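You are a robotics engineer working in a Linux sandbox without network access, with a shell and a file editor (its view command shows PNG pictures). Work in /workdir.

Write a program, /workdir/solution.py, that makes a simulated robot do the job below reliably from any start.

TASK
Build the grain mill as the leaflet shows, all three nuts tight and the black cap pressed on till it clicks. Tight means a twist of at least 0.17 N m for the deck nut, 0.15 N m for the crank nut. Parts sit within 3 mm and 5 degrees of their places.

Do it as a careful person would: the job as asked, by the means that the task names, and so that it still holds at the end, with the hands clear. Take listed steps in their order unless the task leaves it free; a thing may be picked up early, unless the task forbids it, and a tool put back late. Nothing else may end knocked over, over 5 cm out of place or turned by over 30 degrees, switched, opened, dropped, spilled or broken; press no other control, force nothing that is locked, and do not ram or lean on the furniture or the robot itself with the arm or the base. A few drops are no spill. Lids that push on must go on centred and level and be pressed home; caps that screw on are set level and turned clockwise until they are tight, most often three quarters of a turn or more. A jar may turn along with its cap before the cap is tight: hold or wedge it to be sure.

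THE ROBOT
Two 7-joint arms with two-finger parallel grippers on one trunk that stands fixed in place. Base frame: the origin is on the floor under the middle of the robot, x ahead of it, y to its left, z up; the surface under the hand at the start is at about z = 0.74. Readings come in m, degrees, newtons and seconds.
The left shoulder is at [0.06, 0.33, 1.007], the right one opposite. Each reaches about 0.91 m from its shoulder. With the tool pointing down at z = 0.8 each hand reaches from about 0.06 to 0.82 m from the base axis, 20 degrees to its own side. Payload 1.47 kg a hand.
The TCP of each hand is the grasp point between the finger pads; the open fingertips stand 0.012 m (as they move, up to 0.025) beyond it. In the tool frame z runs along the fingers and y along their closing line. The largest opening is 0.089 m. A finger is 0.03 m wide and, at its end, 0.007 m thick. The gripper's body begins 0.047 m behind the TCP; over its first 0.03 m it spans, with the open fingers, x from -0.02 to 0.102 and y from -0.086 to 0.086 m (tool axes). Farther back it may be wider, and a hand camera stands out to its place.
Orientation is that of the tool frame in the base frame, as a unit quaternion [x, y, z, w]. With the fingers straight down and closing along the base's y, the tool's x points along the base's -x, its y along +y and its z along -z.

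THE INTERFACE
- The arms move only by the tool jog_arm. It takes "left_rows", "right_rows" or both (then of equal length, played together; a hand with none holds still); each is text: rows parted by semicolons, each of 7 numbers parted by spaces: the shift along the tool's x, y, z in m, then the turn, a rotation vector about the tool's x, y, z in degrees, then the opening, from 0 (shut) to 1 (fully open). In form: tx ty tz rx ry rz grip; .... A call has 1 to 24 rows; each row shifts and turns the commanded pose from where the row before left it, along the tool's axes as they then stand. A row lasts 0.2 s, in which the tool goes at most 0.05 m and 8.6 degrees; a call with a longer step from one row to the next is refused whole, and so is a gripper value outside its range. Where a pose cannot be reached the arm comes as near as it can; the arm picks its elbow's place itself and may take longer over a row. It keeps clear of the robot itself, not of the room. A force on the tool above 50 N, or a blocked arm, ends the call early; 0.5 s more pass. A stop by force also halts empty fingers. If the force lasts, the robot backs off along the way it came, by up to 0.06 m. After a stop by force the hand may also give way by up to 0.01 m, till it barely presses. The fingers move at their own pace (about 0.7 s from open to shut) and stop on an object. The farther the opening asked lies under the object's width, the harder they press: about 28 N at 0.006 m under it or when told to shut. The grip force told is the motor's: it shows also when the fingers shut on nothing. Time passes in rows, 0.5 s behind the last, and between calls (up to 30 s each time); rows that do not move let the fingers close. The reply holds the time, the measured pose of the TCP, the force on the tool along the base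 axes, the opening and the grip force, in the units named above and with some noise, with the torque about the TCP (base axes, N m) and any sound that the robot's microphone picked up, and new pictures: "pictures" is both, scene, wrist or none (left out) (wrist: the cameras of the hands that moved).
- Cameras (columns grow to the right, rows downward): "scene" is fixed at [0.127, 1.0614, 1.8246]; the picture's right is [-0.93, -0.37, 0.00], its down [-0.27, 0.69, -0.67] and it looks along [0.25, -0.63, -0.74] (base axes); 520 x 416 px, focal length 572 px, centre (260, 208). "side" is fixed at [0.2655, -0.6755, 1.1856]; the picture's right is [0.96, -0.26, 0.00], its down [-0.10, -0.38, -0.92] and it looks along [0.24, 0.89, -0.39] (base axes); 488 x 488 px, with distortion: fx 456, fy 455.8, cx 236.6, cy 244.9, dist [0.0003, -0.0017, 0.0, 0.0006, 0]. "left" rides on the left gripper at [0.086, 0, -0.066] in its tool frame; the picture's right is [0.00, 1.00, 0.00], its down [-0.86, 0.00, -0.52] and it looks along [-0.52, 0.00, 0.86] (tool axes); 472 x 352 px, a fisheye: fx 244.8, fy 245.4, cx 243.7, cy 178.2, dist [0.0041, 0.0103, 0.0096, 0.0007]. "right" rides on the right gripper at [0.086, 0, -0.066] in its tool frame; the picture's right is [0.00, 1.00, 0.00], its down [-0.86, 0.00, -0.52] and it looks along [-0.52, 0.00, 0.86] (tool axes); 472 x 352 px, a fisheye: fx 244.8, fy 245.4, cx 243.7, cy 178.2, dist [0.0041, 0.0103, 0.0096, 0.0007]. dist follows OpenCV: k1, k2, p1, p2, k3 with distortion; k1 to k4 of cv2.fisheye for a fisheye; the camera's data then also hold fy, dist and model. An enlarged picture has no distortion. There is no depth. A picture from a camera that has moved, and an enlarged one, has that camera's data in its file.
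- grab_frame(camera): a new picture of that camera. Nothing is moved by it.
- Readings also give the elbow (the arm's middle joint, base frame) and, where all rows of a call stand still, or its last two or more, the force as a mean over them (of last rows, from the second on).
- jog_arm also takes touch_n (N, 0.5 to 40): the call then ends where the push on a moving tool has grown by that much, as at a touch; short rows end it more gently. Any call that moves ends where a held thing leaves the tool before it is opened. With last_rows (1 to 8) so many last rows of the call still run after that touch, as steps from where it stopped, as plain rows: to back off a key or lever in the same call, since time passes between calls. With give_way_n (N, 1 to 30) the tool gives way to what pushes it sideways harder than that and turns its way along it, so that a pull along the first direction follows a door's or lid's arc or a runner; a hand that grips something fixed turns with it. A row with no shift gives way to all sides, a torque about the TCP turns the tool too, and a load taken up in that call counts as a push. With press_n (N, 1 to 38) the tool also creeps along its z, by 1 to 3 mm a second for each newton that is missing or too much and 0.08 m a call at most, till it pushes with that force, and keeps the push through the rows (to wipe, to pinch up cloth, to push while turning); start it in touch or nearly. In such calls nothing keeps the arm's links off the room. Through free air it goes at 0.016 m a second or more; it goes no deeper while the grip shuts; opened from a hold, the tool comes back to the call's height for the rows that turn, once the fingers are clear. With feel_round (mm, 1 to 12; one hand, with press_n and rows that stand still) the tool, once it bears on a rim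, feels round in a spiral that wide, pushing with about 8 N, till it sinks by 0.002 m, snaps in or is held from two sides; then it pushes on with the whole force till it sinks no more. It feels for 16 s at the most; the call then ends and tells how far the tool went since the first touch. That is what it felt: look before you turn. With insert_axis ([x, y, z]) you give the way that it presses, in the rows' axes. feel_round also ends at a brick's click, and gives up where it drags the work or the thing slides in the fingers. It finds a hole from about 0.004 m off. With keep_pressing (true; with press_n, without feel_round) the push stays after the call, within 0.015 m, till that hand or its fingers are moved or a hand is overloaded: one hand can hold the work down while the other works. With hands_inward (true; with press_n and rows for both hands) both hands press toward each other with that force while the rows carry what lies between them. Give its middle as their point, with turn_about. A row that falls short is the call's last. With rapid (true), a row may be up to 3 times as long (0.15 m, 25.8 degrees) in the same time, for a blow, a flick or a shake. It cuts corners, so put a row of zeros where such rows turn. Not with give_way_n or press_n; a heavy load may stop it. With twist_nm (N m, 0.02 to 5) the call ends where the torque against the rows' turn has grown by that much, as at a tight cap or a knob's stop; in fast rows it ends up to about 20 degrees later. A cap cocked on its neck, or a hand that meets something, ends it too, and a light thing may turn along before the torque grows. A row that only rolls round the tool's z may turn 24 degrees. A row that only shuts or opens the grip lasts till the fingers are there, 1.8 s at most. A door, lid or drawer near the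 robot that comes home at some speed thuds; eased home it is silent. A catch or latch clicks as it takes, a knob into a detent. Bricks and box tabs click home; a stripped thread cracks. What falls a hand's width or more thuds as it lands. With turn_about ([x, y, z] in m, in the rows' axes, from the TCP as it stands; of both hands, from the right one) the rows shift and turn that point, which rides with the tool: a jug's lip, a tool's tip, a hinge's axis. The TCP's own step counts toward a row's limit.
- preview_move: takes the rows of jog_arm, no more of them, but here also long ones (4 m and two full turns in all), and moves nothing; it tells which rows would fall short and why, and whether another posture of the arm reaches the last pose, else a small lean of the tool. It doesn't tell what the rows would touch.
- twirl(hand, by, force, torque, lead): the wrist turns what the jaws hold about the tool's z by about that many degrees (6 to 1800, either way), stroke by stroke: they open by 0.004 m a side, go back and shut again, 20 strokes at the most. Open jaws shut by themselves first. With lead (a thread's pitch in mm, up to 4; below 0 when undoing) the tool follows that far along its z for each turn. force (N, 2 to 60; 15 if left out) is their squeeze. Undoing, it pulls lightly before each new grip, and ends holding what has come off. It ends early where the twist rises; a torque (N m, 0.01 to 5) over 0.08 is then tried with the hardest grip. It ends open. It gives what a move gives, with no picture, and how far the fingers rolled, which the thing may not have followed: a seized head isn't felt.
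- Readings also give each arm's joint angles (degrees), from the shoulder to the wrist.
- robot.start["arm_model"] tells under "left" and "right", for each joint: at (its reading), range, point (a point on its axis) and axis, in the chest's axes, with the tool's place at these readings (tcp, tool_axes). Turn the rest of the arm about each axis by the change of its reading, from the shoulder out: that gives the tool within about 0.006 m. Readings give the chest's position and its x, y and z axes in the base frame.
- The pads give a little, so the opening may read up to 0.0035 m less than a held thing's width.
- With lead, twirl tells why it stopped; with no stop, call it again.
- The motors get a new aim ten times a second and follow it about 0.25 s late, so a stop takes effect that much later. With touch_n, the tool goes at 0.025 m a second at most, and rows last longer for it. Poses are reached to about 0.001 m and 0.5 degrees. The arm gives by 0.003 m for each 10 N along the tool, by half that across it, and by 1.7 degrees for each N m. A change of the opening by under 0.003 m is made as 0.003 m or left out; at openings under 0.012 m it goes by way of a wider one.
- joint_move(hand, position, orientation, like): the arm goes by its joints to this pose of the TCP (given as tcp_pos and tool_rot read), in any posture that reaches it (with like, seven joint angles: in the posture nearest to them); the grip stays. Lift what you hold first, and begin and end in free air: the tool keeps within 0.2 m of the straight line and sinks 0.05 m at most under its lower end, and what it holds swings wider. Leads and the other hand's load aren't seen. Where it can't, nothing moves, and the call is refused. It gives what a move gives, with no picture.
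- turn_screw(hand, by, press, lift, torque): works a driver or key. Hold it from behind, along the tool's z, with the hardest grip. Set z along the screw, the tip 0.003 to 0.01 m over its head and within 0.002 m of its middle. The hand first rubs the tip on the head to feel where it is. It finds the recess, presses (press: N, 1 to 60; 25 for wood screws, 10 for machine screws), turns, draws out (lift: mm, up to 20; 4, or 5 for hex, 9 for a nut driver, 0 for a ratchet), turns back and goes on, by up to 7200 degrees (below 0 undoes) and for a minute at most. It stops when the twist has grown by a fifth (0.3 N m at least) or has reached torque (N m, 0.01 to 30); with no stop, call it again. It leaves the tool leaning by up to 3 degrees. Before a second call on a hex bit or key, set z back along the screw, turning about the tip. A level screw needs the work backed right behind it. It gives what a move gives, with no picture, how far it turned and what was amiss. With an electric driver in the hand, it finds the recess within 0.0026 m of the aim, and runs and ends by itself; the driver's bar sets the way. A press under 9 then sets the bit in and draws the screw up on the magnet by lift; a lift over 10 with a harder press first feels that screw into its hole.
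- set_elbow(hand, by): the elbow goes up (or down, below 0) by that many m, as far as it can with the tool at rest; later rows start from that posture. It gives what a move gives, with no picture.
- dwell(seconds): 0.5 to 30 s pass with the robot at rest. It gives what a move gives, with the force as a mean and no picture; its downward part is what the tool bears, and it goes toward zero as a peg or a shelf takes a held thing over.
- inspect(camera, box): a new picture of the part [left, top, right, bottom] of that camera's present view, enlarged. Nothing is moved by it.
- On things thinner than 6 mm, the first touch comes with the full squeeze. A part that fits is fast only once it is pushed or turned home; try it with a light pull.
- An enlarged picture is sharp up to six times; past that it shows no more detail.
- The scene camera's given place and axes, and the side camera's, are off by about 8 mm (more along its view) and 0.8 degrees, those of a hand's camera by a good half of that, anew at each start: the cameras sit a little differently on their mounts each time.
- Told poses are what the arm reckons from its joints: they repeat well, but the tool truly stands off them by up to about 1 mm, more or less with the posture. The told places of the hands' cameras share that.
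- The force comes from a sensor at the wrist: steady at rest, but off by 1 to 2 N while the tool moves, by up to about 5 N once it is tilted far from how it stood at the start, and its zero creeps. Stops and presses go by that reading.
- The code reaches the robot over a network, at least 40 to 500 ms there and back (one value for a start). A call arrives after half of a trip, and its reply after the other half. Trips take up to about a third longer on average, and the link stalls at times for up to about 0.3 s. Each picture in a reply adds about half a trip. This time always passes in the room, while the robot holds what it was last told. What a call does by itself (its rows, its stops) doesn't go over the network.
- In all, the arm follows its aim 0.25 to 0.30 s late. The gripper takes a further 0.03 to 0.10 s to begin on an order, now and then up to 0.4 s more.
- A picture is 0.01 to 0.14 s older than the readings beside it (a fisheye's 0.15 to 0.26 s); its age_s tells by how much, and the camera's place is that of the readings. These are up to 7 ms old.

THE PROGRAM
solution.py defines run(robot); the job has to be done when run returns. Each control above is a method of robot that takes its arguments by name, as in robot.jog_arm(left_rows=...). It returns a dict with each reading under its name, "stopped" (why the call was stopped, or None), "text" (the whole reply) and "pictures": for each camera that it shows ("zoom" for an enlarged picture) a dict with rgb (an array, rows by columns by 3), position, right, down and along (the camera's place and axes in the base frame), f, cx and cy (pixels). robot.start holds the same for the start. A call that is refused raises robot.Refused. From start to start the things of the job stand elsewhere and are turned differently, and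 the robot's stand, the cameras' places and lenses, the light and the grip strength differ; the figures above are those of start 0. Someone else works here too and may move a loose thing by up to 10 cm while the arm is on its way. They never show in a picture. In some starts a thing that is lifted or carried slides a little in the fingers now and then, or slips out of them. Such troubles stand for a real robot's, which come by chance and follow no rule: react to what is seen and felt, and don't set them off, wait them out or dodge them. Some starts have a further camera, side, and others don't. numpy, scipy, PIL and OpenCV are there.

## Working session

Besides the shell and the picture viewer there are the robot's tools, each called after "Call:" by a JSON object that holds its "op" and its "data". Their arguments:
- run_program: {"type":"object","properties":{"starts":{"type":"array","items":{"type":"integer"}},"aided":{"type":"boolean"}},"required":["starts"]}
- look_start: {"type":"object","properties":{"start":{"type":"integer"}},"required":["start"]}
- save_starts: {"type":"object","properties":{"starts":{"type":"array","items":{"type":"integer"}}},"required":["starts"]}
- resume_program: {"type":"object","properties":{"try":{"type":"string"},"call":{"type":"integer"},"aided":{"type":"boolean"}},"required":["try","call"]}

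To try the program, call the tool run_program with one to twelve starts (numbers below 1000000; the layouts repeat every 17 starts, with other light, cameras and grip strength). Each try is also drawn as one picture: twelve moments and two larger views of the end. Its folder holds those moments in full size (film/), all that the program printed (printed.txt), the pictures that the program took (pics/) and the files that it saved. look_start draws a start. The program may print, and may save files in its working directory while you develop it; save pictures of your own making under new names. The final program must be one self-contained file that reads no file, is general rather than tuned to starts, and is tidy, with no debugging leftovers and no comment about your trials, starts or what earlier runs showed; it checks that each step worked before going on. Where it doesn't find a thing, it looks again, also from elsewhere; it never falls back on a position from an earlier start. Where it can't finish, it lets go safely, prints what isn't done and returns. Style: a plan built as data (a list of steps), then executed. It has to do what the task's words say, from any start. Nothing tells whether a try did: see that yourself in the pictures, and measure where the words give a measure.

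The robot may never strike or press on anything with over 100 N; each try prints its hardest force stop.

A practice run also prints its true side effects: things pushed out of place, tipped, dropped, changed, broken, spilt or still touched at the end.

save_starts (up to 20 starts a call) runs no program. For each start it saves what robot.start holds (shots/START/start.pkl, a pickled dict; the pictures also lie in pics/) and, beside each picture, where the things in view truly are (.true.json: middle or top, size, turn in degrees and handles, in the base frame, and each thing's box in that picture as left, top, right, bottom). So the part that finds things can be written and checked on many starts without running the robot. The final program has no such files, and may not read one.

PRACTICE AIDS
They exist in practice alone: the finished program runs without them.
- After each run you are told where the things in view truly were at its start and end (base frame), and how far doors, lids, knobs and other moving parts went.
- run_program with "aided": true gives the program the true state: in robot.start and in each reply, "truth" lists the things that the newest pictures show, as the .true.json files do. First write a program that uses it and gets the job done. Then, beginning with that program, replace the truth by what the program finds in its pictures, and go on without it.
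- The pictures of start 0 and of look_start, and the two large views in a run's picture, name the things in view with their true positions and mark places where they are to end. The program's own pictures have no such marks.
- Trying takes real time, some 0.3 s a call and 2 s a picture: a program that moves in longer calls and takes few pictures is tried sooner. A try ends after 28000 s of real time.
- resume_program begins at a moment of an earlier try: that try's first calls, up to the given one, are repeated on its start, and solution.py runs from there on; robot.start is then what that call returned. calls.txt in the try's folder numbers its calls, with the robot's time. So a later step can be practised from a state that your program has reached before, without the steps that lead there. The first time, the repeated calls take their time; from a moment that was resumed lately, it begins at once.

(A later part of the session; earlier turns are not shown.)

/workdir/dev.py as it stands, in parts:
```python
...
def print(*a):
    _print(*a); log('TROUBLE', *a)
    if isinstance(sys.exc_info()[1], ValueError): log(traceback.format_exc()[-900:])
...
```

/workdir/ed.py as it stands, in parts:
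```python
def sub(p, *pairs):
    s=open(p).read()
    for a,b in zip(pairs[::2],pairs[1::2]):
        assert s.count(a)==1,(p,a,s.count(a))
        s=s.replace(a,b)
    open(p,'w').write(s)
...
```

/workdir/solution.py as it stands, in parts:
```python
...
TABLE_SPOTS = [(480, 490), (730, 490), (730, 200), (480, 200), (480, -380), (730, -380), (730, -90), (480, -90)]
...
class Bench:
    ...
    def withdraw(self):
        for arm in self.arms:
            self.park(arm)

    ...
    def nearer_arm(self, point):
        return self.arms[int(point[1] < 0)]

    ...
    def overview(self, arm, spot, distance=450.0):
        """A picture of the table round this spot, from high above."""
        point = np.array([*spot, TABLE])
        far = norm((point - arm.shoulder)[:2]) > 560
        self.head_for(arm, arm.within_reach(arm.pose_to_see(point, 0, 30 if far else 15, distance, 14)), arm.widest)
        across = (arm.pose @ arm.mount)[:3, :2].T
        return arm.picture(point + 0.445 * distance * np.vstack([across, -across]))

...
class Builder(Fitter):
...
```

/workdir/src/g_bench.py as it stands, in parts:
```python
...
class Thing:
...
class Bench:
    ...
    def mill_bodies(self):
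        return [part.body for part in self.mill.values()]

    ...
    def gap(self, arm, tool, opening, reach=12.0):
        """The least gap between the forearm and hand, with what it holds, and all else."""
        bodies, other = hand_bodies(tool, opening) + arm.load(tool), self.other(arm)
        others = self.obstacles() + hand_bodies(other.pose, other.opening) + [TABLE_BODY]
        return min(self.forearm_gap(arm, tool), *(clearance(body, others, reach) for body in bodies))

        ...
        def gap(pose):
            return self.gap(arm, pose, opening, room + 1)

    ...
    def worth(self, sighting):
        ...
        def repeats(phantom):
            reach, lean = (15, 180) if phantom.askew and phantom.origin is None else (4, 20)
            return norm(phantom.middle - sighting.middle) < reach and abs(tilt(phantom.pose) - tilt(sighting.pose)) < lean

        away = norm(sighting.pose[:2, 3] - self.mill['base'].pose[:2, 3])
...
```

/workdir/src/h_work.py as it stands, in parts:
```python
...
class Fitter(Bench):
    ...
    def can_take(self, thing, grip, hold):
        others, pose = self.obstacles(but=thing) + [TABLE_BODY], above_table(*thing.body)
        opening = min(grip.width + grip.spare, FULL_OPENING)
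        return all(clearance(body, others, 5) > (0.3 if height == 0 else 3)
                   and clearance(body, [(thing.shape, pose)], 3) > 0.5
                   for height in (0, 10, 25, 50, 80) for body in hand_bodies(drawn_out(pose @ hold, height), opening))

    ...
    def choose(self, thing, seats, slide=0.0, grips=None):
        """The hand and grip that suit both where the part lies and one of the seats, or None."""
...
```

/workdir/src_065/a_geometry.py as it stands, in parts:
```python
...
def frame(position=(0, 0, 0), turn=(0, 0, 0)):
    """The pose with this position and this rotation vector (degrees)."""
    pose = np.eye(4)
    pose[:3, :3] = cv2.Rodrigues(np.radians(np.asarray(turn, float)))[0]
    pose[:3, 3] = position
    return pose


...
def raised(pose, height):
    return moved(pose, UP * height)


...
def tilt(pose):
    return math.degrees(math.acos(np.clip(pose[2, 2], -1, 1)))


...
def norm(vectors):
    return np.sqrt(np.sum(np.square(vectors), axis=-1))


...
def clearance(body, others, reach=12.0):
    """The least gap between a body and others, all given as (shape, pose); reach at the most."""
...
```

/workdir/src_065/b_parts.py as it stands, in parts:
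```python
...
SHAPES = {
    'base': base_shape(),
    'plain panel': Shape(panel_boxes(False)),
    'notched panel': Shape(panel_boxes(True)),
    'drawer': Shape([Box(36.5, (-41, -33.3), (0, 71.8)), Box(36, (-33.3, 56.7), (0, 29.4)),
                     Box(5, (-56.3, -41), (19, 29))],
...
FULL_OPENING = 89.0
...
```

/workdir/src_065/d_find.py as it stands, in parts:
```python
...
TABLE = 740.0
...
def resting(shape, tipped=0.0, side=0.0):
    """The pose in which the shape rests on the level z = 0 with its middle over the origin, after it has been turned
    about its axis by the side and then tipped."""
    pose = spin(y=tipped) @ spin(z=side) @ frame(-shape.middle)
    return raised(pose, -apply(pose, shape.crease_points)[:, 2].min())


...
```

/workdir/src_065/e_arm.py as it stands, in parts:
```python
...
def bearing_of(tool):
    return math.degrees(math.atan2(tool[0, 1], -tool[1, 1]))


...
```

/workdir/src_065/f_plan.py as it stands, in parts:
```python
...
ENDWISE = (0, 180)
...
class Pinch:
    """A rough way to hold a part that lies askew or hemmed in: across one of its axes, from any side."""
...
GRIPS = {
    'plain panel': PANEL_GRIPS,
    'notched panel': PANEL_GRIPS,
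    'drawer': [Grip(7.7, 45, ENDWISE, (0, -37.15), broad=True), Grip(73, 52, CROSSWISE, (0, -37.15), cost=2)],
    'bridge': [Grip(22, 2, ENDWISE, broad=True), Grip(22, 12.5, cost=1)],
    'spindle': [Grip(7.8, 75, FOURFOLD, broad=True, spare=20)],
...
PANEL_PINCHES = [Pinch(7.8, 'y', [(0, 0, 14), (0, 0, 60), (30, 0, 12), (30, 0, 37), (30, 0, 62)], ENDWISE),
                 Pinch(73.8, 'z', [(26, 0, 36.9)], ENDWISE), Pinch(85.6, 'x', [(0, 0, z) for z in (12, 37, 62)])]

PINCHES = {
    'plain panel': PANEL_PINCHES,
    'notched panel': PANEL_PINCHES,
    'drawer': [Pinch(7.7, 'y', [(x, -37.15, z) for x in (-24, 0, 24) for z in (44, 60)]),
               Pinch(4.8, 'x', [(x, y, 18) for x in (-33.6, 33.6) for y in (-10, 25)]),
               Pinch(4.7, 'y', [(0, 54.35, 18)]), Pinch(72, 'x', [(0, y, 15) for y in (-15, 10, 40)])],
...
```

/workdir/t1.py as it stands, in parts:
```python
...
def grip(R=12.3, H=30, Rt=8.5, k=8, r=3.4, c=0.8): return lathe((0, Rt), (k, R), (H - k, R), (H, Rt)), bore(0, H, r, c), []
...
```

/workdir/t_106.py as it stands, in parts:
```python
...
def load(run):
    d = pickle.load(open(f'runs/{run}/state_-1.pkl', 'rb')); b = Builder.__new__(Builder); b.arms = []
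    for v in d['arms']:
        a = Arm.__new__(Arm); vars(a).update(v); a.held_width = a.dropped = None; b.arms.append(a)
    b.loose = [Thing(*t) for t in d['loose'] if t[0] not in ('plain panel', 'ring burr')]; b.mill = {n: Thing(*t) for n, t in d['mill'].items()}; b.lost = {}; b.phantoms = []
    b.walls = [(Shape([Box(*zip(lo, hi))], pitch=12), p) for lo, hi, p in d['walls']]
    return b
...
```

```bash
cd /workdir && cat runs/065_start106/printed.txt | head -30; ls runs/065_start106 runs/065_start106/film; cat t_m.py
```

```text
fit the back panel: the plain panel slipped out of the fingers
fit the back panel: no hand can get at the plain panel
fit the back panel: no hand can get at the plain panel
fit the back panel: no hand can get at the plain panel
fit the back panel: no hand can get at the plain panel
fit the back panel: no hand can get at the plain panel
fit the back panel: no hand can get at the plain panel
fit the back panel: no hand can get at the plain panel
fit the back panel: no hand can get at the plain panel
fit the back panel: no hand can get at the plain panel
Not done: fit the back panel; fit the left panel; fit the right panel; fit the drawer; fit the bridge; fit the spindle; fit the gap ring; fit the cone burr; fit the deck; fit the ring burr; fit the front deck nut; fit the back deck nut; fit the hopper; fit the sleeve; fit the crank; fit the crank nut; fit the crank grip; fit the cap; point the crank as on the leaflet; point the hopper as on the leaflet
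runs/065_start106:
calls.txt
film
film.png
pics
printed.txt
solution.py

runs/065_start106/film:
00_0s.png
01_27s.png
02_53s.png
03_73s.png
04_96s.png
05_138s.png
06_181s.png
07_229s.png
08_298s.png
09_357s.png
10_444s.png
11_544s.png
import cv2, numpy as np, glob, sys
def pics(run): return sorted(glob.glob(f'runs/{run}/pics/*_zoom.png'), key=lambda f: int(f.split('/')[-1].split('_')[0]))
def tile(fs, cols, size):
    ims = []
    for f in fs:
        im = cv2.resize(cv2.imread(f)[::-1, ::-1].copy(), (size, size)); cv2.putText(im, f.split('/')[-1][:-9], (3, 14), 0, .5, (0, 0, 255), 1); ims.append(im)
    ims += [np.zeros_like(ims[0])] * (-len(ims) % cols)
    return np.vstack([np.hstack(ims[i:i + cols]) for i in range(0, len(ims), cols)])
```

```bash
cd /workdir && export OMP_NUM_THREADS=1 OPENBLAS_NUM_THREADS=1 && python - <<'E'
from ed import *
sub('src/g_bench.py',
'''            reach, lean = (15, 180) if phantom.askew and phantom.origin is None else (4, 20)
            return norm(phantom.middle - sighting.middle) < reach and abs(tilt(phantom.pose) - tilt(sighting.pose)) < lean
''','''            apart = norm(phantom.middle - sighting.middle)
            if phantom.askew and phantom.origin is None:
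                return apart < 15
            return apart < 4 and abs(tilt(phantom.pose) - tilt(sighting.pose)) < 20
''')
sub('src/f_plan.py','''                 Pinch(73.8, 'z', [(26, 0, 36.9)], ENDWISE), Pinch(85.6, 'x', [(0, 0, z) for z in (12, 37, 62)])]''',
'''                 Pinch(73.8, 'z', [(x, 0, 36.9) for x in (4, 20, 26)], ENDWISE),
                 Pinch(85.6, 'x', [(0, 0, z) for z in (12, 37, 62)])]''')
sub('src/h_work.py','''        opening = min(grip.width + grip.spare, FULL_OPENING)
        return all(clearance(body, others, 5) > (0.3 if height == 0 else 3)
''','''        opening, margin = min(grip.width + grip.spare, FULL_OPENING), 1 if isinstance(grip, Pinch) else 3
        return all(clearance(body, others, 5) > (0.3 if height == 0 else margin)
''')
E
awk 'length>120' src/*.py; cat > t_106b.py <<'E'
from t_106 import *
import time
b = load('064_start21')
for x, y, h in [(718, 43, 88), (718, 43, 80), (722, 40, 95), (725, 30, 60), (715, 50, 88), (718, 43, 0), (728, 43, 88)]:
    t = Thing('plain panel', frame((x, y, TABLE), (0, 0, h)) @ resting(SHAPES['plain panel'], 90, 90)); b.loose.append(t)
    t0 = time.time()
    c = b.choose(t, [t.pose], 150, GRIPS[t.kind] + PINCHES[t.kind])
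    print((x, y, h), 'gap to mill', round(clearance(t.body, b.mill_bodies(), 50), 1), c and (c.arm.side if hasattr(c.arm, 'side') else '', c.grip.width, (t.pose @ c.hold)[:3, 3].round(), round(bearing_of(t.pose @ c.hold)), round(c.cost, 1), round(b.gap(c.arm, t.pose @ c.hold, 86), 1), round(b.gap(c.arm, raised(t.pose @ c.hold, 30), 86), 1)), round(time.time() - t0, 1))
    b.loose.remove(t)
E
python t_106b.py; grep -n "def leaflets" -A32 src/d_find.py
```

```text
(718, 43, 88) gap to mill 11.8 ('left', 73.8, array([729.,  43., 760.]), -2, np.float64(2.5), np.float64(2.8), np.float64(8.8)) 0.1
(718, 43, 80) gap to mill 7.0 ('left', 73.8, array([729.,  41., 760.]), -10, np.float64(2.4), np.float64(2.8), np.float64(9.3)) 0.1
(722, 40, 95) gap to mill 12.7 ('left', 73.8, array([685.,  37., 758.]), 5, np.float64(2.4), np.float64(2.4), np.float64(10.3)) 0.1
(725, 30, 60) gap to mill 5.7 ('left', 73.8, array([728.,  28., 760.]), -30, np.float64(2.4), np.float64(2.8), np.float64(9.6)) 0.1
(715, 50, 88) gap to mill 8.8 ('left', 73.8, array([726.,  50., 760.]), -2, np.float64(2.5), np.float64(1.9), np.float64(6.6)) 0.1
(718, 43, 0) gap to mill 18.6 ('left', 73.8, array([718.,  16., 760.]), -90, np.float64(3.5), np.float64(0.7), np.float64(6.6)) 0.3
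(728, 43, 88) gap to mill 21.4 ('left', 73.8, array([731.,  43., 760.]), -2, np.float64(2.5), np.float64(2.8), np.float64(10.2)) 0.1
192:def leaflets(view, masks):
193-    """A slab, as (shape, pose), for each leaflet in view. They lean back from a foot that faces the robot."""
194-    scale = view.scale(view.on_level(view.centre, TABLE))
195-    within_reach = view.on_level(np.indices(view.size).T, TABLE)[..., 0] < TABLE_SPAN[1]
196-    slabs = []
197-    for blob in blobs(masks['steel'] & within_reach, 4000 / scale ** 2, np.inf):
198-        x, y, _ = view.on_level(blob, TABLE).T
199-        foot = np.percentile(x, 0.5)
200-        sides = np.percentile(y[x < foot + 25], (0.5, 99.5)) + (-10, 10)
201-        slabs.append((Shape([Box((0, 60), sides, (0, 290))], pitch=12), frame((foot, 0, TABLE), (0, 25, 0))))
202-    return slabs
203-
204-
205-# ----------------------------------------------------------------------------
206-# Finding a thing that has fallen, however it lies
207-# ----------------------------------------------------------------------------
208-
209-MARGIN = 35.0                   # how far round a thing it is sought
210-ASKEW = (2, 2, 1.5, 3, 3, 3)    # the spreads of one that does not rest on the table in a known way
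211-
212-# The things whose two ends are alike, and the axis about which a half turn swaps them.
213-REVERSIBLE = {'plain panel': (1, 0, 0),
214-              **dict.fromkeys(('gap ring', 'deck', 'deck nut', 'sleeve', 'crank nut', 'crank grip'), (1, 1, 0))}
215-
216-
217-def lead_at(shape, view, patch, bodies):
218-    """Where the shape's middle may be if it shows at these pixels: a little over whatever is there to bear it."""
219-    heights = TABLE + np.arange(0, 250, 4)
220-    rays = np.array([view.on_level(patch[::len(patch) // 40 + 1], z) for z in heights])
221-    covered = hidden(rays.reshape(-1, 3), view.pose[:3, 3], bodies).reshape(len(heights), -1)
222-    level = np.median(heights[np.argmin(covered, 0)])
223-    return view.on_level(cv2.minEnclosingCircle(np.float32(patch))[0], level + 0.4 * shape.radius)
224-
```

```bash
cd /workdir && cat src/[a-j]_*.py > solution.py && awk 'length>120' solution.py; python -m py_compile solution.py && python -m pyflakes solution.py 2>/dev/null; diff <(cat src_065/[a-j]_*.py) solution.py; cp -r src src_066
```

```text
1403c1403,1404
<                  Pinch(73.8, 'z', [(26, 0, 36.9)], ENDWISE), Pinch(85.6, 'x', [(0, 0, z) for z in (12, 37, 62)])]
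---
>                  Pinch(73.8, 'z', [(x, 0, 36.9) for x in (4, 20, 26)], ENDWISE),
>                  Pinch(85.6, 'x', [(0, 0, z) for z in (12, 37, 62)])]
1717c1718
<         out of its rack or stand is at first sought together with that."""
---
>         up is at first sought upright, and together with its rack or stand."""
1719c1720
<         sought, seen, examined = kind, [], []
---
>         sought, rounds, seen, examined = kind, [], [], []
1725,1731c1726,1733
<         for spot in [last.middle[:2]] + sorted(TABLE_SPOTS, key=lambda spot: norm(spot - last.middle[:2])):
<             view = self.overview(self.nearer_arm(spot), spot)
<             upright = self.sighted(sought, view, [(0, 0)])
<             if sought in MADE_OF or (last.origin is None and any(map(self.sure, upright))):
<                 seen += upright
<             else:
<                 seen += self.follow_leads(kind, view, last.middle, examined)
---
>         spots = [last.middle[:2]] + sorted(TABLE_SPOTS, key=lambda spot: norm(spot - last.middle[:2]))
>         views, views_again = itertools.tee(self.overview(self.nearer_arm(spot), spot) for spot in spots)
>         if sought in MADE_OF or last.origin is None:
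>             rounds.append(self.sighted(sought, view, [(0, 0)]) for view in views)
>         if sought not in MADE_OF:
>             rounds.append(self.follow_leads(kind, view, last.middle, examined) for view in views_again)
>         for found in itertools.chain(*rounds):
>             seen += found
1803a1806,1811
>         def repeats(phantom):
>             apart = norm(phantom.middle - sighting.middle)
>             if phantom.askew and phantom.origin is None:
>                 return apart < 15
>             return apart < 4 and abs(tilt(phantom.pose) - tilt(sighting.pose)) < 20
> 
1805,1806c1813
<         doubts = sum(thing.kind == sighting.kind and norm(thing.middle - sighting.middle) < 4
<                      and abs(tilt(thing.pose) - tilt(sighting.pose)) < 20 for thing in self.phantoms)
---
>         doubts = sum(repeats(phantom) for phantom in self.phantoms if phantom.kind == sighting.kind)
1996,1997c2003,2004
<         opening = min(grip.width + grip.spare, FULL_OPENING)
<         return all(clearance(body, others, 5) > (0.3 if height == 0 else 3)
---
>         opening, margin = min(grip.width + grip.spare, FULL_OPENING), 1 if isinstance(grip, Pinch) else 3
>         return all(clearance(body, others, 5) > (0.3 if height == 0 else margin)
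2213c2220
<                 self.lose(thing)
---
>                 self.doubt(thing)
```

Call:
{"op": "run_program", "data": {"starts": [104,106]}}

```text
start 104: the program ran to its end; ended at 1409 s after 859 calls; force stops 0; side effects: none; picture: runs/066_start104/film.png
truly, at the start (base frame, m): mill base middle [0.609, -0.057, 0.798], turned -86.0 degrees; notched side panel middle [0.732, 0.278, 0.783], turned -116.0 degrees; plain back panel middle [0.765, 0.263, 0.783], turned -116.0 degrees; notched side panel middle [0.797, 0.247, 0.783], turned -116.0 degrees; meal drawer middle [0.395, 0.013, 0.776], turned -169.0 degrees; spindle bridge middle [0.595, 0.119, 0.75], turned 151.0 degrees; square spindle middle [0.678, -0.193, 0.806], turned -80.0 degrees; gap ring middle [0.574, -0.343, 0.743], turned 102.0 degrees; cone burr middle [0.378, -0.108, 0.75], turned 161.0 degrees; bearing sleeve middle [0.33, -0.082, 0.765], turned 2.0 degrees; mill deck middle [0.422, 0.201, 0.754], turned 31.0 degrees; ring burr middle [0.476, -0.166, 0.753], turned -96.0 degrees; copper hopper middle [0.677, -0.305, 0.762], turned -163.0 degrees; mill crank middle [0.546, -0.261, 0.766], turned 73.0 degrees; crank grip middle [0.574, -0.46, 0.755], turned 59.0 degrees; deck nut middle [0.541, -0.183, 0.746], turned 67.0 degrees
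truly, at the end (base frame, m): mill base middle [0.609, -0.057, 0.798], turned -86.0 degrees; notched side panel middle [0.605, -0.009, 0.795], turned -176.0 degrees; plain back panel middle [0.657, -0.054, 0.795], turned 94.0 degrees; notched side panel middle [0.612, -0.105, 0.795], turned -176.0 degrees; meal drawer middle [0.596, -0.058, 0.794], turned -86.0 degrees; spindle bridge middle [0.608, -0.057, 0.803], turned 94.0 degrees; square spindle middle [0.609, -0.057, 0.857], turned 94.0 degrees; gap ring middle [0.607, -0.057, 0.82], turned -177.0 degrees; cone burr middle [0.609, -0.057, 0.834], turned -86.0 degrees; bearing sleeve middle [0.609, -0.057, 0.87], turned 172.0 degrees; mill deck middle [0.609, -0.057, 0.839], turned -86.0 degrees; ring burr middle [0.609, -0.056, 0.84], turned -92.0 degrees; copper hopper middle [0.609, -0.056, 0.869], turned -87.0 degrees; mill crank middle [0.613, -0.093, 0.92], turned -84.0 degrees; crank grip middle [0.617, -0.129, 0.921], turned -71.0 degrees; deck nut middle [0.558, -0.012, 0.851], turned 86.0 degrees
The mill is built.

start 106: the program ran to its end; ended at 1471 s after 879 calls; force stops 0; side effects: none; picture: runs/066_start106/film.png
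truly, at the start (base frame, m): mill base middle [0.588, 0.01, 0.798], turned 0.0 degrees; notched side panel middle [0.678, 0.331, 0.783], turned -68.0 degrees; plain back panel middle [0.712, 0.344, 0.783], turned -68.0 degrees; notched side panel middle [0.745, 0.358, 0.783], turned -68.0 degrees; meal drawer middle [0.676, 0.218, 0.776], turned -104.0 degrees; spindle bridge middle [0.516, 0.181, 0.75], turned 124.0 degrees; square spindle middle [0.663, -0.154, 0.806], turned -108.0 degrees; gap ring middle [0.454, -0.237, 0.743], turned 155.0 degrees; cone burr middle [0.456, 0.027, 0.75], turned -17.0 degrees; bearing sleeve middle [0.361, 0.003, 0.765], turned 120.0 degrees; mill deck middle [0.376, 0.183, 0.746], turned -112.0 degrees; ring burr middle [0.722, -0.032, 0.753], turned -5.0 degrees; copper hopper middle [0.753, -0.309, 0.762], turned -95.0 degrees; mill crank middle [0.518, -0.239, 0.766], turned 76.0 degrees; crank grip middle [0.386, -0.133, 0.755], turned 152.0 degrees; deck nut middle [0.487, 0.416, 0.746], turned -48.0 degrees
truly, at the end (base frame, m): mill base middle [0.588, 0.01, 0.798], turned 0.0 degrees; notched side panel middle [0.54, 0.011, 0.795], turned -90.0 degrees; plain back panel middle [0.589, 0.058, 0.795], turned 0.0 degrees; notched side panel middle [0.636, 0.009, 0.795], turned -90.0 degrees; meal drawer middle [0.588, -0.005, 0.794], turned -1.0 degrees; spindle bridge middle [0.587, 0.01, 0.803], turned 179.0 degrees; square spindle middle [0.589, 0.009, 0.857], turned 0.0 degrees; gap ring middle [0.587, 0.011, 0.82], turned -115.0 degrees; cone burr middle [0.588, 0.01, 0.834], turned 90.0 degrees; bearing sleeve middle [0.589, 0.009, 0.87], turned -133.0 degrees; mill deck middle [0.588, 0.009, 0.839],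 turned 180.0 degrees; ring burr middle [0.589, 0.009, 0.84], turned -5.0 degrees; copper hopper middle [0.589, 0.008, 0.869], turned 177.0 degrees; mill crank middle [0.626, 0.008, 0.919], turned -1.0 degrees; crank grip middle [0.663, 0.007, 0.919], turned -119.0 degrees; deck nut middle [0.637, 0.058, 0.851], turned -109.0 degrees
fit the deck: the deck slipped out of the fingers
The mill is built.
```

```bash
cd /workdir; ls -la --time-style=full-iso runs/066_start104 runs/066_start106 | head -24; for r in 066_start104 066_start106; do ls -la --time-style=full-iso runs/$r/pics | awk '{print $7}' | cut -c1-5 | sort | uniq -c | tr '\n' ' '; echo; done; uptime; ps aux --sort=-%cpu | head -5
```

```text
runs/066_start104:
total 1512
drwxr-xr-x   4 agent agent    4096 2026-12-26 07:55:40.839176787 +0000 .
drwxr-xr-x 205 agent agent    4096 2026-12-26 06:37:52.827006175 +0000 ..
-rw-r--r--   1 agent agent   17001 1970-01-01 00:00:00.000000000 +0000 calls.txt
drwxr-xr-x   2 agent agent    4096 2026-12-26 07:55:40.779176785 +0000 film
-rw-r--r--   1 agent agent 1352441 1970-01-01 00:00:00.000000000 +0000 film.png
drwxr-xr-x   2 agent agent   16384 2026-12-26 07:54:11.931808666 +0000 pics
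-rw-r--r--   1 agent agent      19 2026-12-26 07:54:19.444418889 +0000 printed.txt
-rw-r--r--   1 agent agent  137742 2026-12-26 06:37:52.195947500 +0000 solution.py

runs/066_start106:
total 1440
drwxr-xr-x   4 agent agent    4096 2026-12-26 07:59:09.303184406 +0000 .
drwxr-xr-x 205 agent agent    4096 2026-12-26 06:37:52.827006175 +0000 ..
-rw-r--r--   1 agent agent   17412 1970-01-01 00:00:00.000000000 +0000 calls.txt
drwxr-xr-x   2 agent agent    4096 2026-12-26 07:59:09.223184403 +0000 film
-rw-r--r--   1 agent agent 1281686 1970-01-01 00:00:00.000000000 +0000 film.png
drwxr-xr-x   2 agent agent   16384 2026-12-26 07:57:36.472797275 +0000 pics
-rw-r--r--   1 agent agent      69 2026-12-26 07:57:43.867778574 +0000 printed.txt
-rw-r--r--   1 agent agent  137742 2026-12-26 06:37:52.832545442 +0000 solution.py
      1      372 00:00       1 07:54       1 07:55 
      1      378 00:00       1 07:57       1 07:59 
 07:59:29 up 22:29,  0 users,  load average: 0.00, 0.01, 0.00
USER       PID %CPU %MEM    VSZ   RSS TTY      STAT START   TIME COMMAND
root      8199  0.4  0.0      0     0 ?        I    Dec25   3:28 [kdamond.0]
root         1  0.4  0.3  68408 15764 ?        S<Ll Dec25   5:38 /process_api --firecracker-init --addr 0.0.0.0:2024 --max-ws-buffer-size 32768 --block-local-connections --log-vsock-port 5002 --control-vsock-port 5001 --listen-vsock-port 2024 --tcp-readiness-only --auth-required
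root     15511  0.0  0.0      0     0 ?        I    05:23   0:01 [kworker/0:0-events]
```

```bash
cd /workdir; python - <<'E'
import glob, os, collections, time
R = collections.defaultdict(list)
for d in sorted(glob.glob('runs/*_start*')):
    try:
        a = os.path.getmtime(d + '/solution.py'); b = os.path.getmtime(d + '/printed.txt'); c = os.path.getmtime(d)
        n = sum(1 for _ in open(d + '/calls.txt'))
    except OSError: continue
    R[d[5:8]].append((a, b, c, n))
for r, v in R.items():
    if max(x[3] for x in v) > 600:
        t0 = min(x[0] for x in v)
        print(r, time.strftime('%d %H:%M', time.gmtime(t0)), len(v), 'total %.0f min' % ((max(x[2] for x in v) - t0) / 60), [(round((x[1] - x[0]) / 60), x[3]) for x in v][:6])
E
```

```text
021 25 11:55 1 total 12 min [(0, 711)]
028 25 13:03 1 total 33 min [(31, 872)]
029 25 13:38 1 total 9 min [(8, 630)]
030 25 13:49 1 total 16 min [(15, 760)]
031 25 14:06 1 total 15 min [(0, 848)]
032 25 14:21 1 total 12 min [(0, 876)]
033 25 14:34 1 total 2 min [(0, 869)]
034 25 14:38 1 total 10 min [(8, 819)]
035 25 14:48 1 total 13 min [(12, 855)]
036 25 15:02 1 total 13 min [(11, 835)]
037 25 15:17 1 total 12 min [(11, 816)]
038 25 15:33 1 total 13 min [(0, 891)]
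039 25 15:47 6 total 41 min [(28, 684), (19, 477), (39, 887), (8, 225), (11, 263), (31, 747)]
041 25 16:46 12 total 47 min [(19, 400), (30, 881), (43, 913), (14, 331), (30, 741), (29, 898)]
042 25 18:01 12 total 57 min [(14, 788), (20, 405), (20, 402), (0, 802), (0, 773), (13, 313)]
043 25 19:03 1 total 20 min [(0, 610)]
044 25 19:24 1 total 19 min [(17, 767)]
045 25 19:45 1 total 10 min [(9, 725)]
046 25 19:57 1 total 8 min [(0, 692)]
047 25 20:06 1 total 18 min [(17, 765)]
048 25 20:28 12 total 53 min [(7, 142), (29, 626), (28, 799), (0, 830), (0, 811), (9, 800)]
051 25 21:58 12 total 39 min [(9, 211), (8, 273), (0, 299), (8, 191), (17, 345), (37, 733)]
053 25 22:52 12 total 50 min [(14, 294), (45, 851), (45, 855), (48, 968), (35, 750), (45, 871)]
054 25 23:51 1 total 42 min [(0, 832)]
055 26 00:34 1 total 3 min [(0, 813)]
056 26 00:59 12 total 56 min [(44, 881), (0, 828), (0, 817), (16, 847), (0, 828), (34, 895)]
062 26 03:31 1 total 60 min [(58, 1256)]
065 26 05:32 12 total 60 min [(53, 935), (49, 871), (46, 819), (57, 914), (30, 623), (56, 890)]
066 26 06:37 2 total 81 min [(76, 859), (80, 879)]
```

View /workdir/runs/066_start104/film.png

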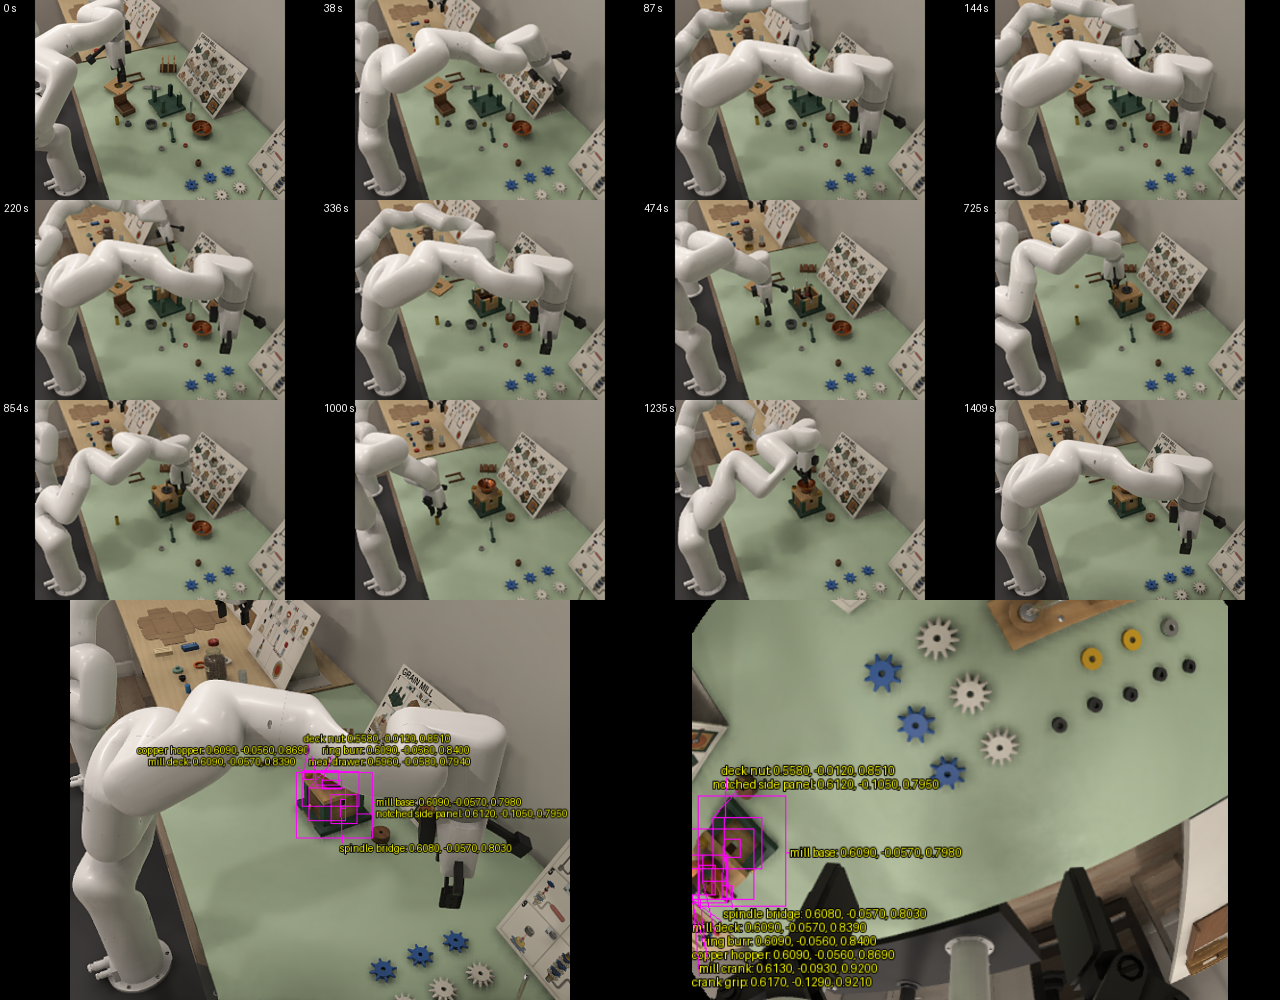

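View /workdir/runs/066_start106/film.png

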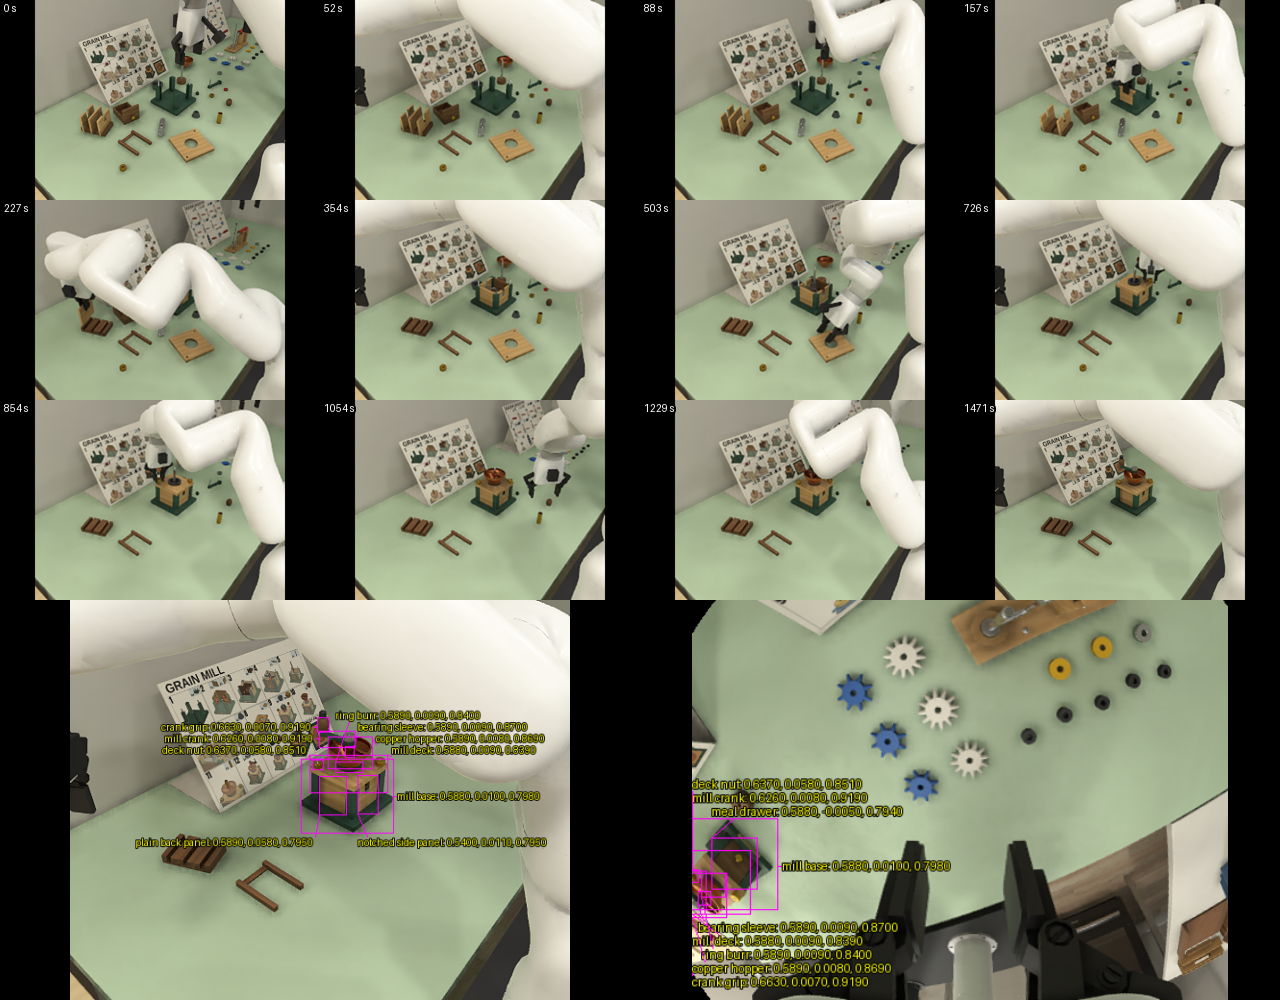

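```bash
cd /workdir && cp solution.py final_066.py && cmp final_066.py runs/066_start104/solution.py && cat >> solution.py <<'E'


def run(robot):
    import time
    t0 = time.time()
    builder = Builder(robot)
    builder.withdraw()
    for spot in TABLE_SPOTS[:3]:
        builder.overview(builder.nearer_arm(spot), spot)
        print('wall', round(time.time() - t0, 1), 'robot', round(builder.clock, 1), flush=True)
    raise RuntimeError('timing probe only')
E
head -20 runs/066_start104/calls.txt
```

```text
1 3.7 s joint_move
2 7.3 s joint_move
3 9.9 s jog_arm
4 11.1 s dwell
5 11.2 s inspect
6 13.0 s joint_move
7 15.1 s jog_arm
8 16.2 s dwell
9 16.3 s inspect
10 18.9 s joint_move
11 21.8 s jog_arm
12 22.9 s dwell
13 23.0 s inspect
14 24.8 s joint_move
15 27.7 s jog_arm
16 28.8 s dwell
17 28.9 s inspect
18 31.5 s joint_move
19 34.8 s jog_arm
20 35.9 s dwell
```

Call:
{"op": "resume_program", "data": {"try": "066_start104", "call": 1}}

```text
start 104: the program crashed; ended at 4 s after 0 calls; force stops 0; side effects: none; picture: runs/067_start104/film.png
truly, at the start (base frame, m): mill base middle [0.609, -0.057, 0.798], turned -86.0 degrees; notched side panel middle [0.732, 0.278, 0.783], turned -116.0 degrees; plain back panel middle [0.765, 0.263, 0.783], turned -116.0 degrees; notched side panel middle [0.797, 0.247, 0.783], turned -116.0 degrees; meal drawer middle [0.395, 0.013, 0.776], turned -169.0 degrees; spindle bridge middle [0.595, 0.119, 0.75], turned 151.0 degrees; square spindle middle [0.678, -0.193, 0.806], turned -80.0 degrees; gap ring middle [0.574, -0.343, 0.743], turned 102.0 degrees; cone burr middle [0.378, -0.108, 0.75], turned 161.0 degrees; bearing sleeve middle [0.33, -0.082, 0.765], turned 2.0 degrees; mill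 deck middle [0.422, 0.201, 0.754], turned 31.0 degrees; ring burr middle [0.476, -0.166, 0.753], turned -96.0 degrees; copper hopper middle [0.677, -0.305, 0.762], turned -163.0 degrees; mill crank middle [0.546, -0.261, 0.766], turned 73.0 degrees; crank grip middle [0.574, -0.46, 0.755], turned 59.0 degrees; deck nut middle [0.541, -0.183, 0.746], turned 67.0 degrees
truly, at the end (base frame, m): mill base middle [0.609, -0.057, 0.798], turned -86.0 degrees; notched side panel middle [0.732, 0.278, 0.783], turned -116.0 degrees; plain back panel middle [0.765, 0.263, 0.783], turned -116.0 degrees; notched side panel middle [0.797, 0.247, 0.783], turned -116.0 degrees; meal drawer middle [0.395, 0.013, 0.776], turned -169.0 degrees; spindle bridge middle [0.595, 0.119, 0.75], turned 151.0 degrees; square spindle middle [0.678, -0.193, 0.806], turned -80.0 degrees; gap ring middle [0.574, -0.343, 0.743], turned 102.0 degrees; cone burr middle [0.378, -0.108, 0.75], turned 161.0 degrees; bearing sleeve middle [0.33, -0.082, 0.765], turned 2.0 degrees; mill deck middle [0.422, 0.201, 0.754], turned 31.0 degrees; ring burr middle [0.476, -0.166, 0.753], turned -96.0 degrees; copper hopper middle [0.677, -0.305, 0.762], turned -163.0 degrees; mill crank middle [0.546, -0.261, 0.766], turned 73.0 degrees; crank grip middle [0.574, -0.46, 0.755], turned 59.0 degrees; deck nut middle [0.541, -0.183, 0.746], turned 67.0 degrees
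Traceback (most recent call last):
  File "solution.py", line 2743, in run
    builder = Builder(robot)
  File "solution.py", line 1539, in __init__
    self.arms = [Arm(robot, side) for side in ('left', 'right')]
                 ~~~^^^^^^^^^^^^^
  File "solution.py", line 1057, in __init__
    self.lens = start['pictures'][side]
                ~~~~~~~~~~~~~~~~~^^^^^^
KeyError: 'left'
```

```bash
cd /workdir && cp final_066.py solution.py && cmp solution.py runs/066_start104/solution.py && echo restored; ls -d runs/067*; cat runs/067*/printed.txt | head; cat runs/067*/calls.txt | head -20; ls -la --time-style=full-iso runs/067*/
```

```text
restored
runs/067_start104
Traceback (most recent call last):
  File "solution.py", line 2743, in run
    builder = Builder(robot)
  File "solution.py", line 1539, in __init__
    self.arms = [Arm(robot, side) for side in ('left', 'right')]
                 ~~~^^^^^^^^^^^^^
1 3.7 s joint_move
total 1044
drwxr-xr-x   3 agent agent   4096 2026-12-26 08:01:17.711189099 +0000 .
drwxr-xr-x 206 agent agent  12288 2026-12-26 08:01:03.327188574 +0000 ..
-rw-r--r--   1 agent agent     19 1970-01-01 00:00:00.000000000 +0000 calls.txt
drwxr-xr-x   2 agent agent   4096 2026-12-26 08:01:17.703189099 +0000 film
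-rw-r--r--   1 agent agent 900866 1970-01-01 00:00:00.000000000 +0000 film.png
-rw-r--r--   1 agent agent    607 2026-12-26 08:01:09.141110839 +0000 printed.txt
-rw-r--r--   1 agent agent 138079 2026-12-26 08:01:03.331188574 +0000 solution.py
```

```bash
cd /workdir && grep -n "robot.inspect\|'inspect'" final_066.py; cat > solution.py <<'E'
import time


def run(robot):
    for k in range(4):
        t0 = time.time()
        robot.jog_arm(left_rows='; '.join([f'0 0 {0.004 * (-1) ** (k + 1)} 0 0 0 1'] * 10))
        t1 = time.time()
        robot.inspect(camera='left', box=[100, 50, 350, 300])
        t2 = time.time()
        sum(i * i for i in range(3000000))
        print('move 2.5 s', round(t1 - t0, 2), 'picture', round(t2 - t1, 2), 'cpu', round(time.time() - t2, 2), flush=True)
    raise RuntimeError('timing probe only')
E
```

```text
1251:        zoom = self.call('inspect', camera=self.side, box=box)['pictures']['zoom']
```

Call:
{"op": "resume_program", "data": {"try": "066_start104", "call": 1}}

```text
start 104: the program crashed; ended at 16 s after 8 calls; force stops 0; side effects: none; picture: runs/068_start104/film.png
truly, at the start (base frame, m): mill base middle [0.609, -0.057, 0.798], turned -86.0 degrees; notched side panel middle [0.732, 0.278, 0.783], turned -116.0 degrees; plain back panel middle [0.765, 0.263, 0.783], turned -116.0 degrees; notched side panel middle [0.797, 0.247, 0.783], turned -116.0 degrees; meal drawer middle [0.395, 0.013, 0.776], turned -169.0 degrees; spindle bridge middle [0.595, 0.119, 0.75], turned 151.0 degrees; square spindle middle [0.678, -0.193, 0.806], turned -80.0 degrees; gap ring middle [0.574, -0.343, 0.743], turned 102.0 degrees; cone burr middle [0.378, -0.108, 0.75], turned 161.0 degrees; bearing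 sleeve middle [0.33, -0.082, 0.765], turned 2.0 degrees; mill deck middle [0.422, 0.201, 0.754], turned 31.0 degrees; ring burr middle [0.476, -0.166, 0.753], turned -96.0 degrees; copper hopper middle [0.677, -0.305, 0.762], turned -163.0 degrees; mill crank middle [0.546, -0.261, 0.766], turned 73.0 degrees; crank grip middle [0.574, -0.46, 0.755], turned 59.0 degrees; deck nut middle [0.541, -0.183, 0.746], turned 67.0 degrees
truly, at the end (base frame, m): mill base middle [0.609, -0.057, 0.798], turned -86.0 degrees; notched side panel middle [0.732, 0.278, 0.783], turned -116.0 degrees; plain back panel middle [0.765, 0.263, 0.783], turned -116.0 degrees; notched side panel middle [0.797, 0.247, 0.783], turned -116.0 degrees; meal drawer middle [0.395, 0.013, 0.776], turned -169.0 degrees; spindle bridge middle [0.595, 0.119, 0.75], turned 151.0 degrees; square spindle middle [0.678, -0.193, 0.806], turned -80.0 degrees; gap ring middle [0.574, -0.343, 0.743], turned 102.0 degrees; cone burr middle [0.378, -0.108, 0.75], turned 161.0 degrees; bearing sleeve middle [0.33, -0.082, 0.765], turned 2.0 degrees; mill deck middle [0.422, 0.201, 0.754], turned 31.0 degrees; ring burr middle [0.476, -0.166, 0.753], turned -96.0 degrees; copper hopper middle [0.677, -0.305, 0.762], turned -163.0 degrees; mill crank middle [0.546, -0.261, 0.766], turned 73.0 degrees; crank grip middle [0.574, -0.46, 0.755], turned 59.0 degrees; deck nut middle [0.541, -0.183, 0.746], turned 67.0 degrees
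move 2.5 s 2.39 picture 2.48 cpu 0.15
move 2.5 s 3.32 picture 1.41 cpu 0.15
move 2.5 s 4.09 picture 1.86 cpu 0.14
move 2.5 s 3.68 picture 1.25 cpu 0.14
Traceback (most recent call last):
  File "solution.py", line 13, in run
    raise RuntimeError('timing probe only')
RuntimeError: timing probe only
```

```bash
cd /workdir && cp final_066.py solution.py && cmp solution.py runs/066_start104/solution.py && echo restored; grep -c inspect runs/066_start104/calls.txt
```

```text
restored
182
```

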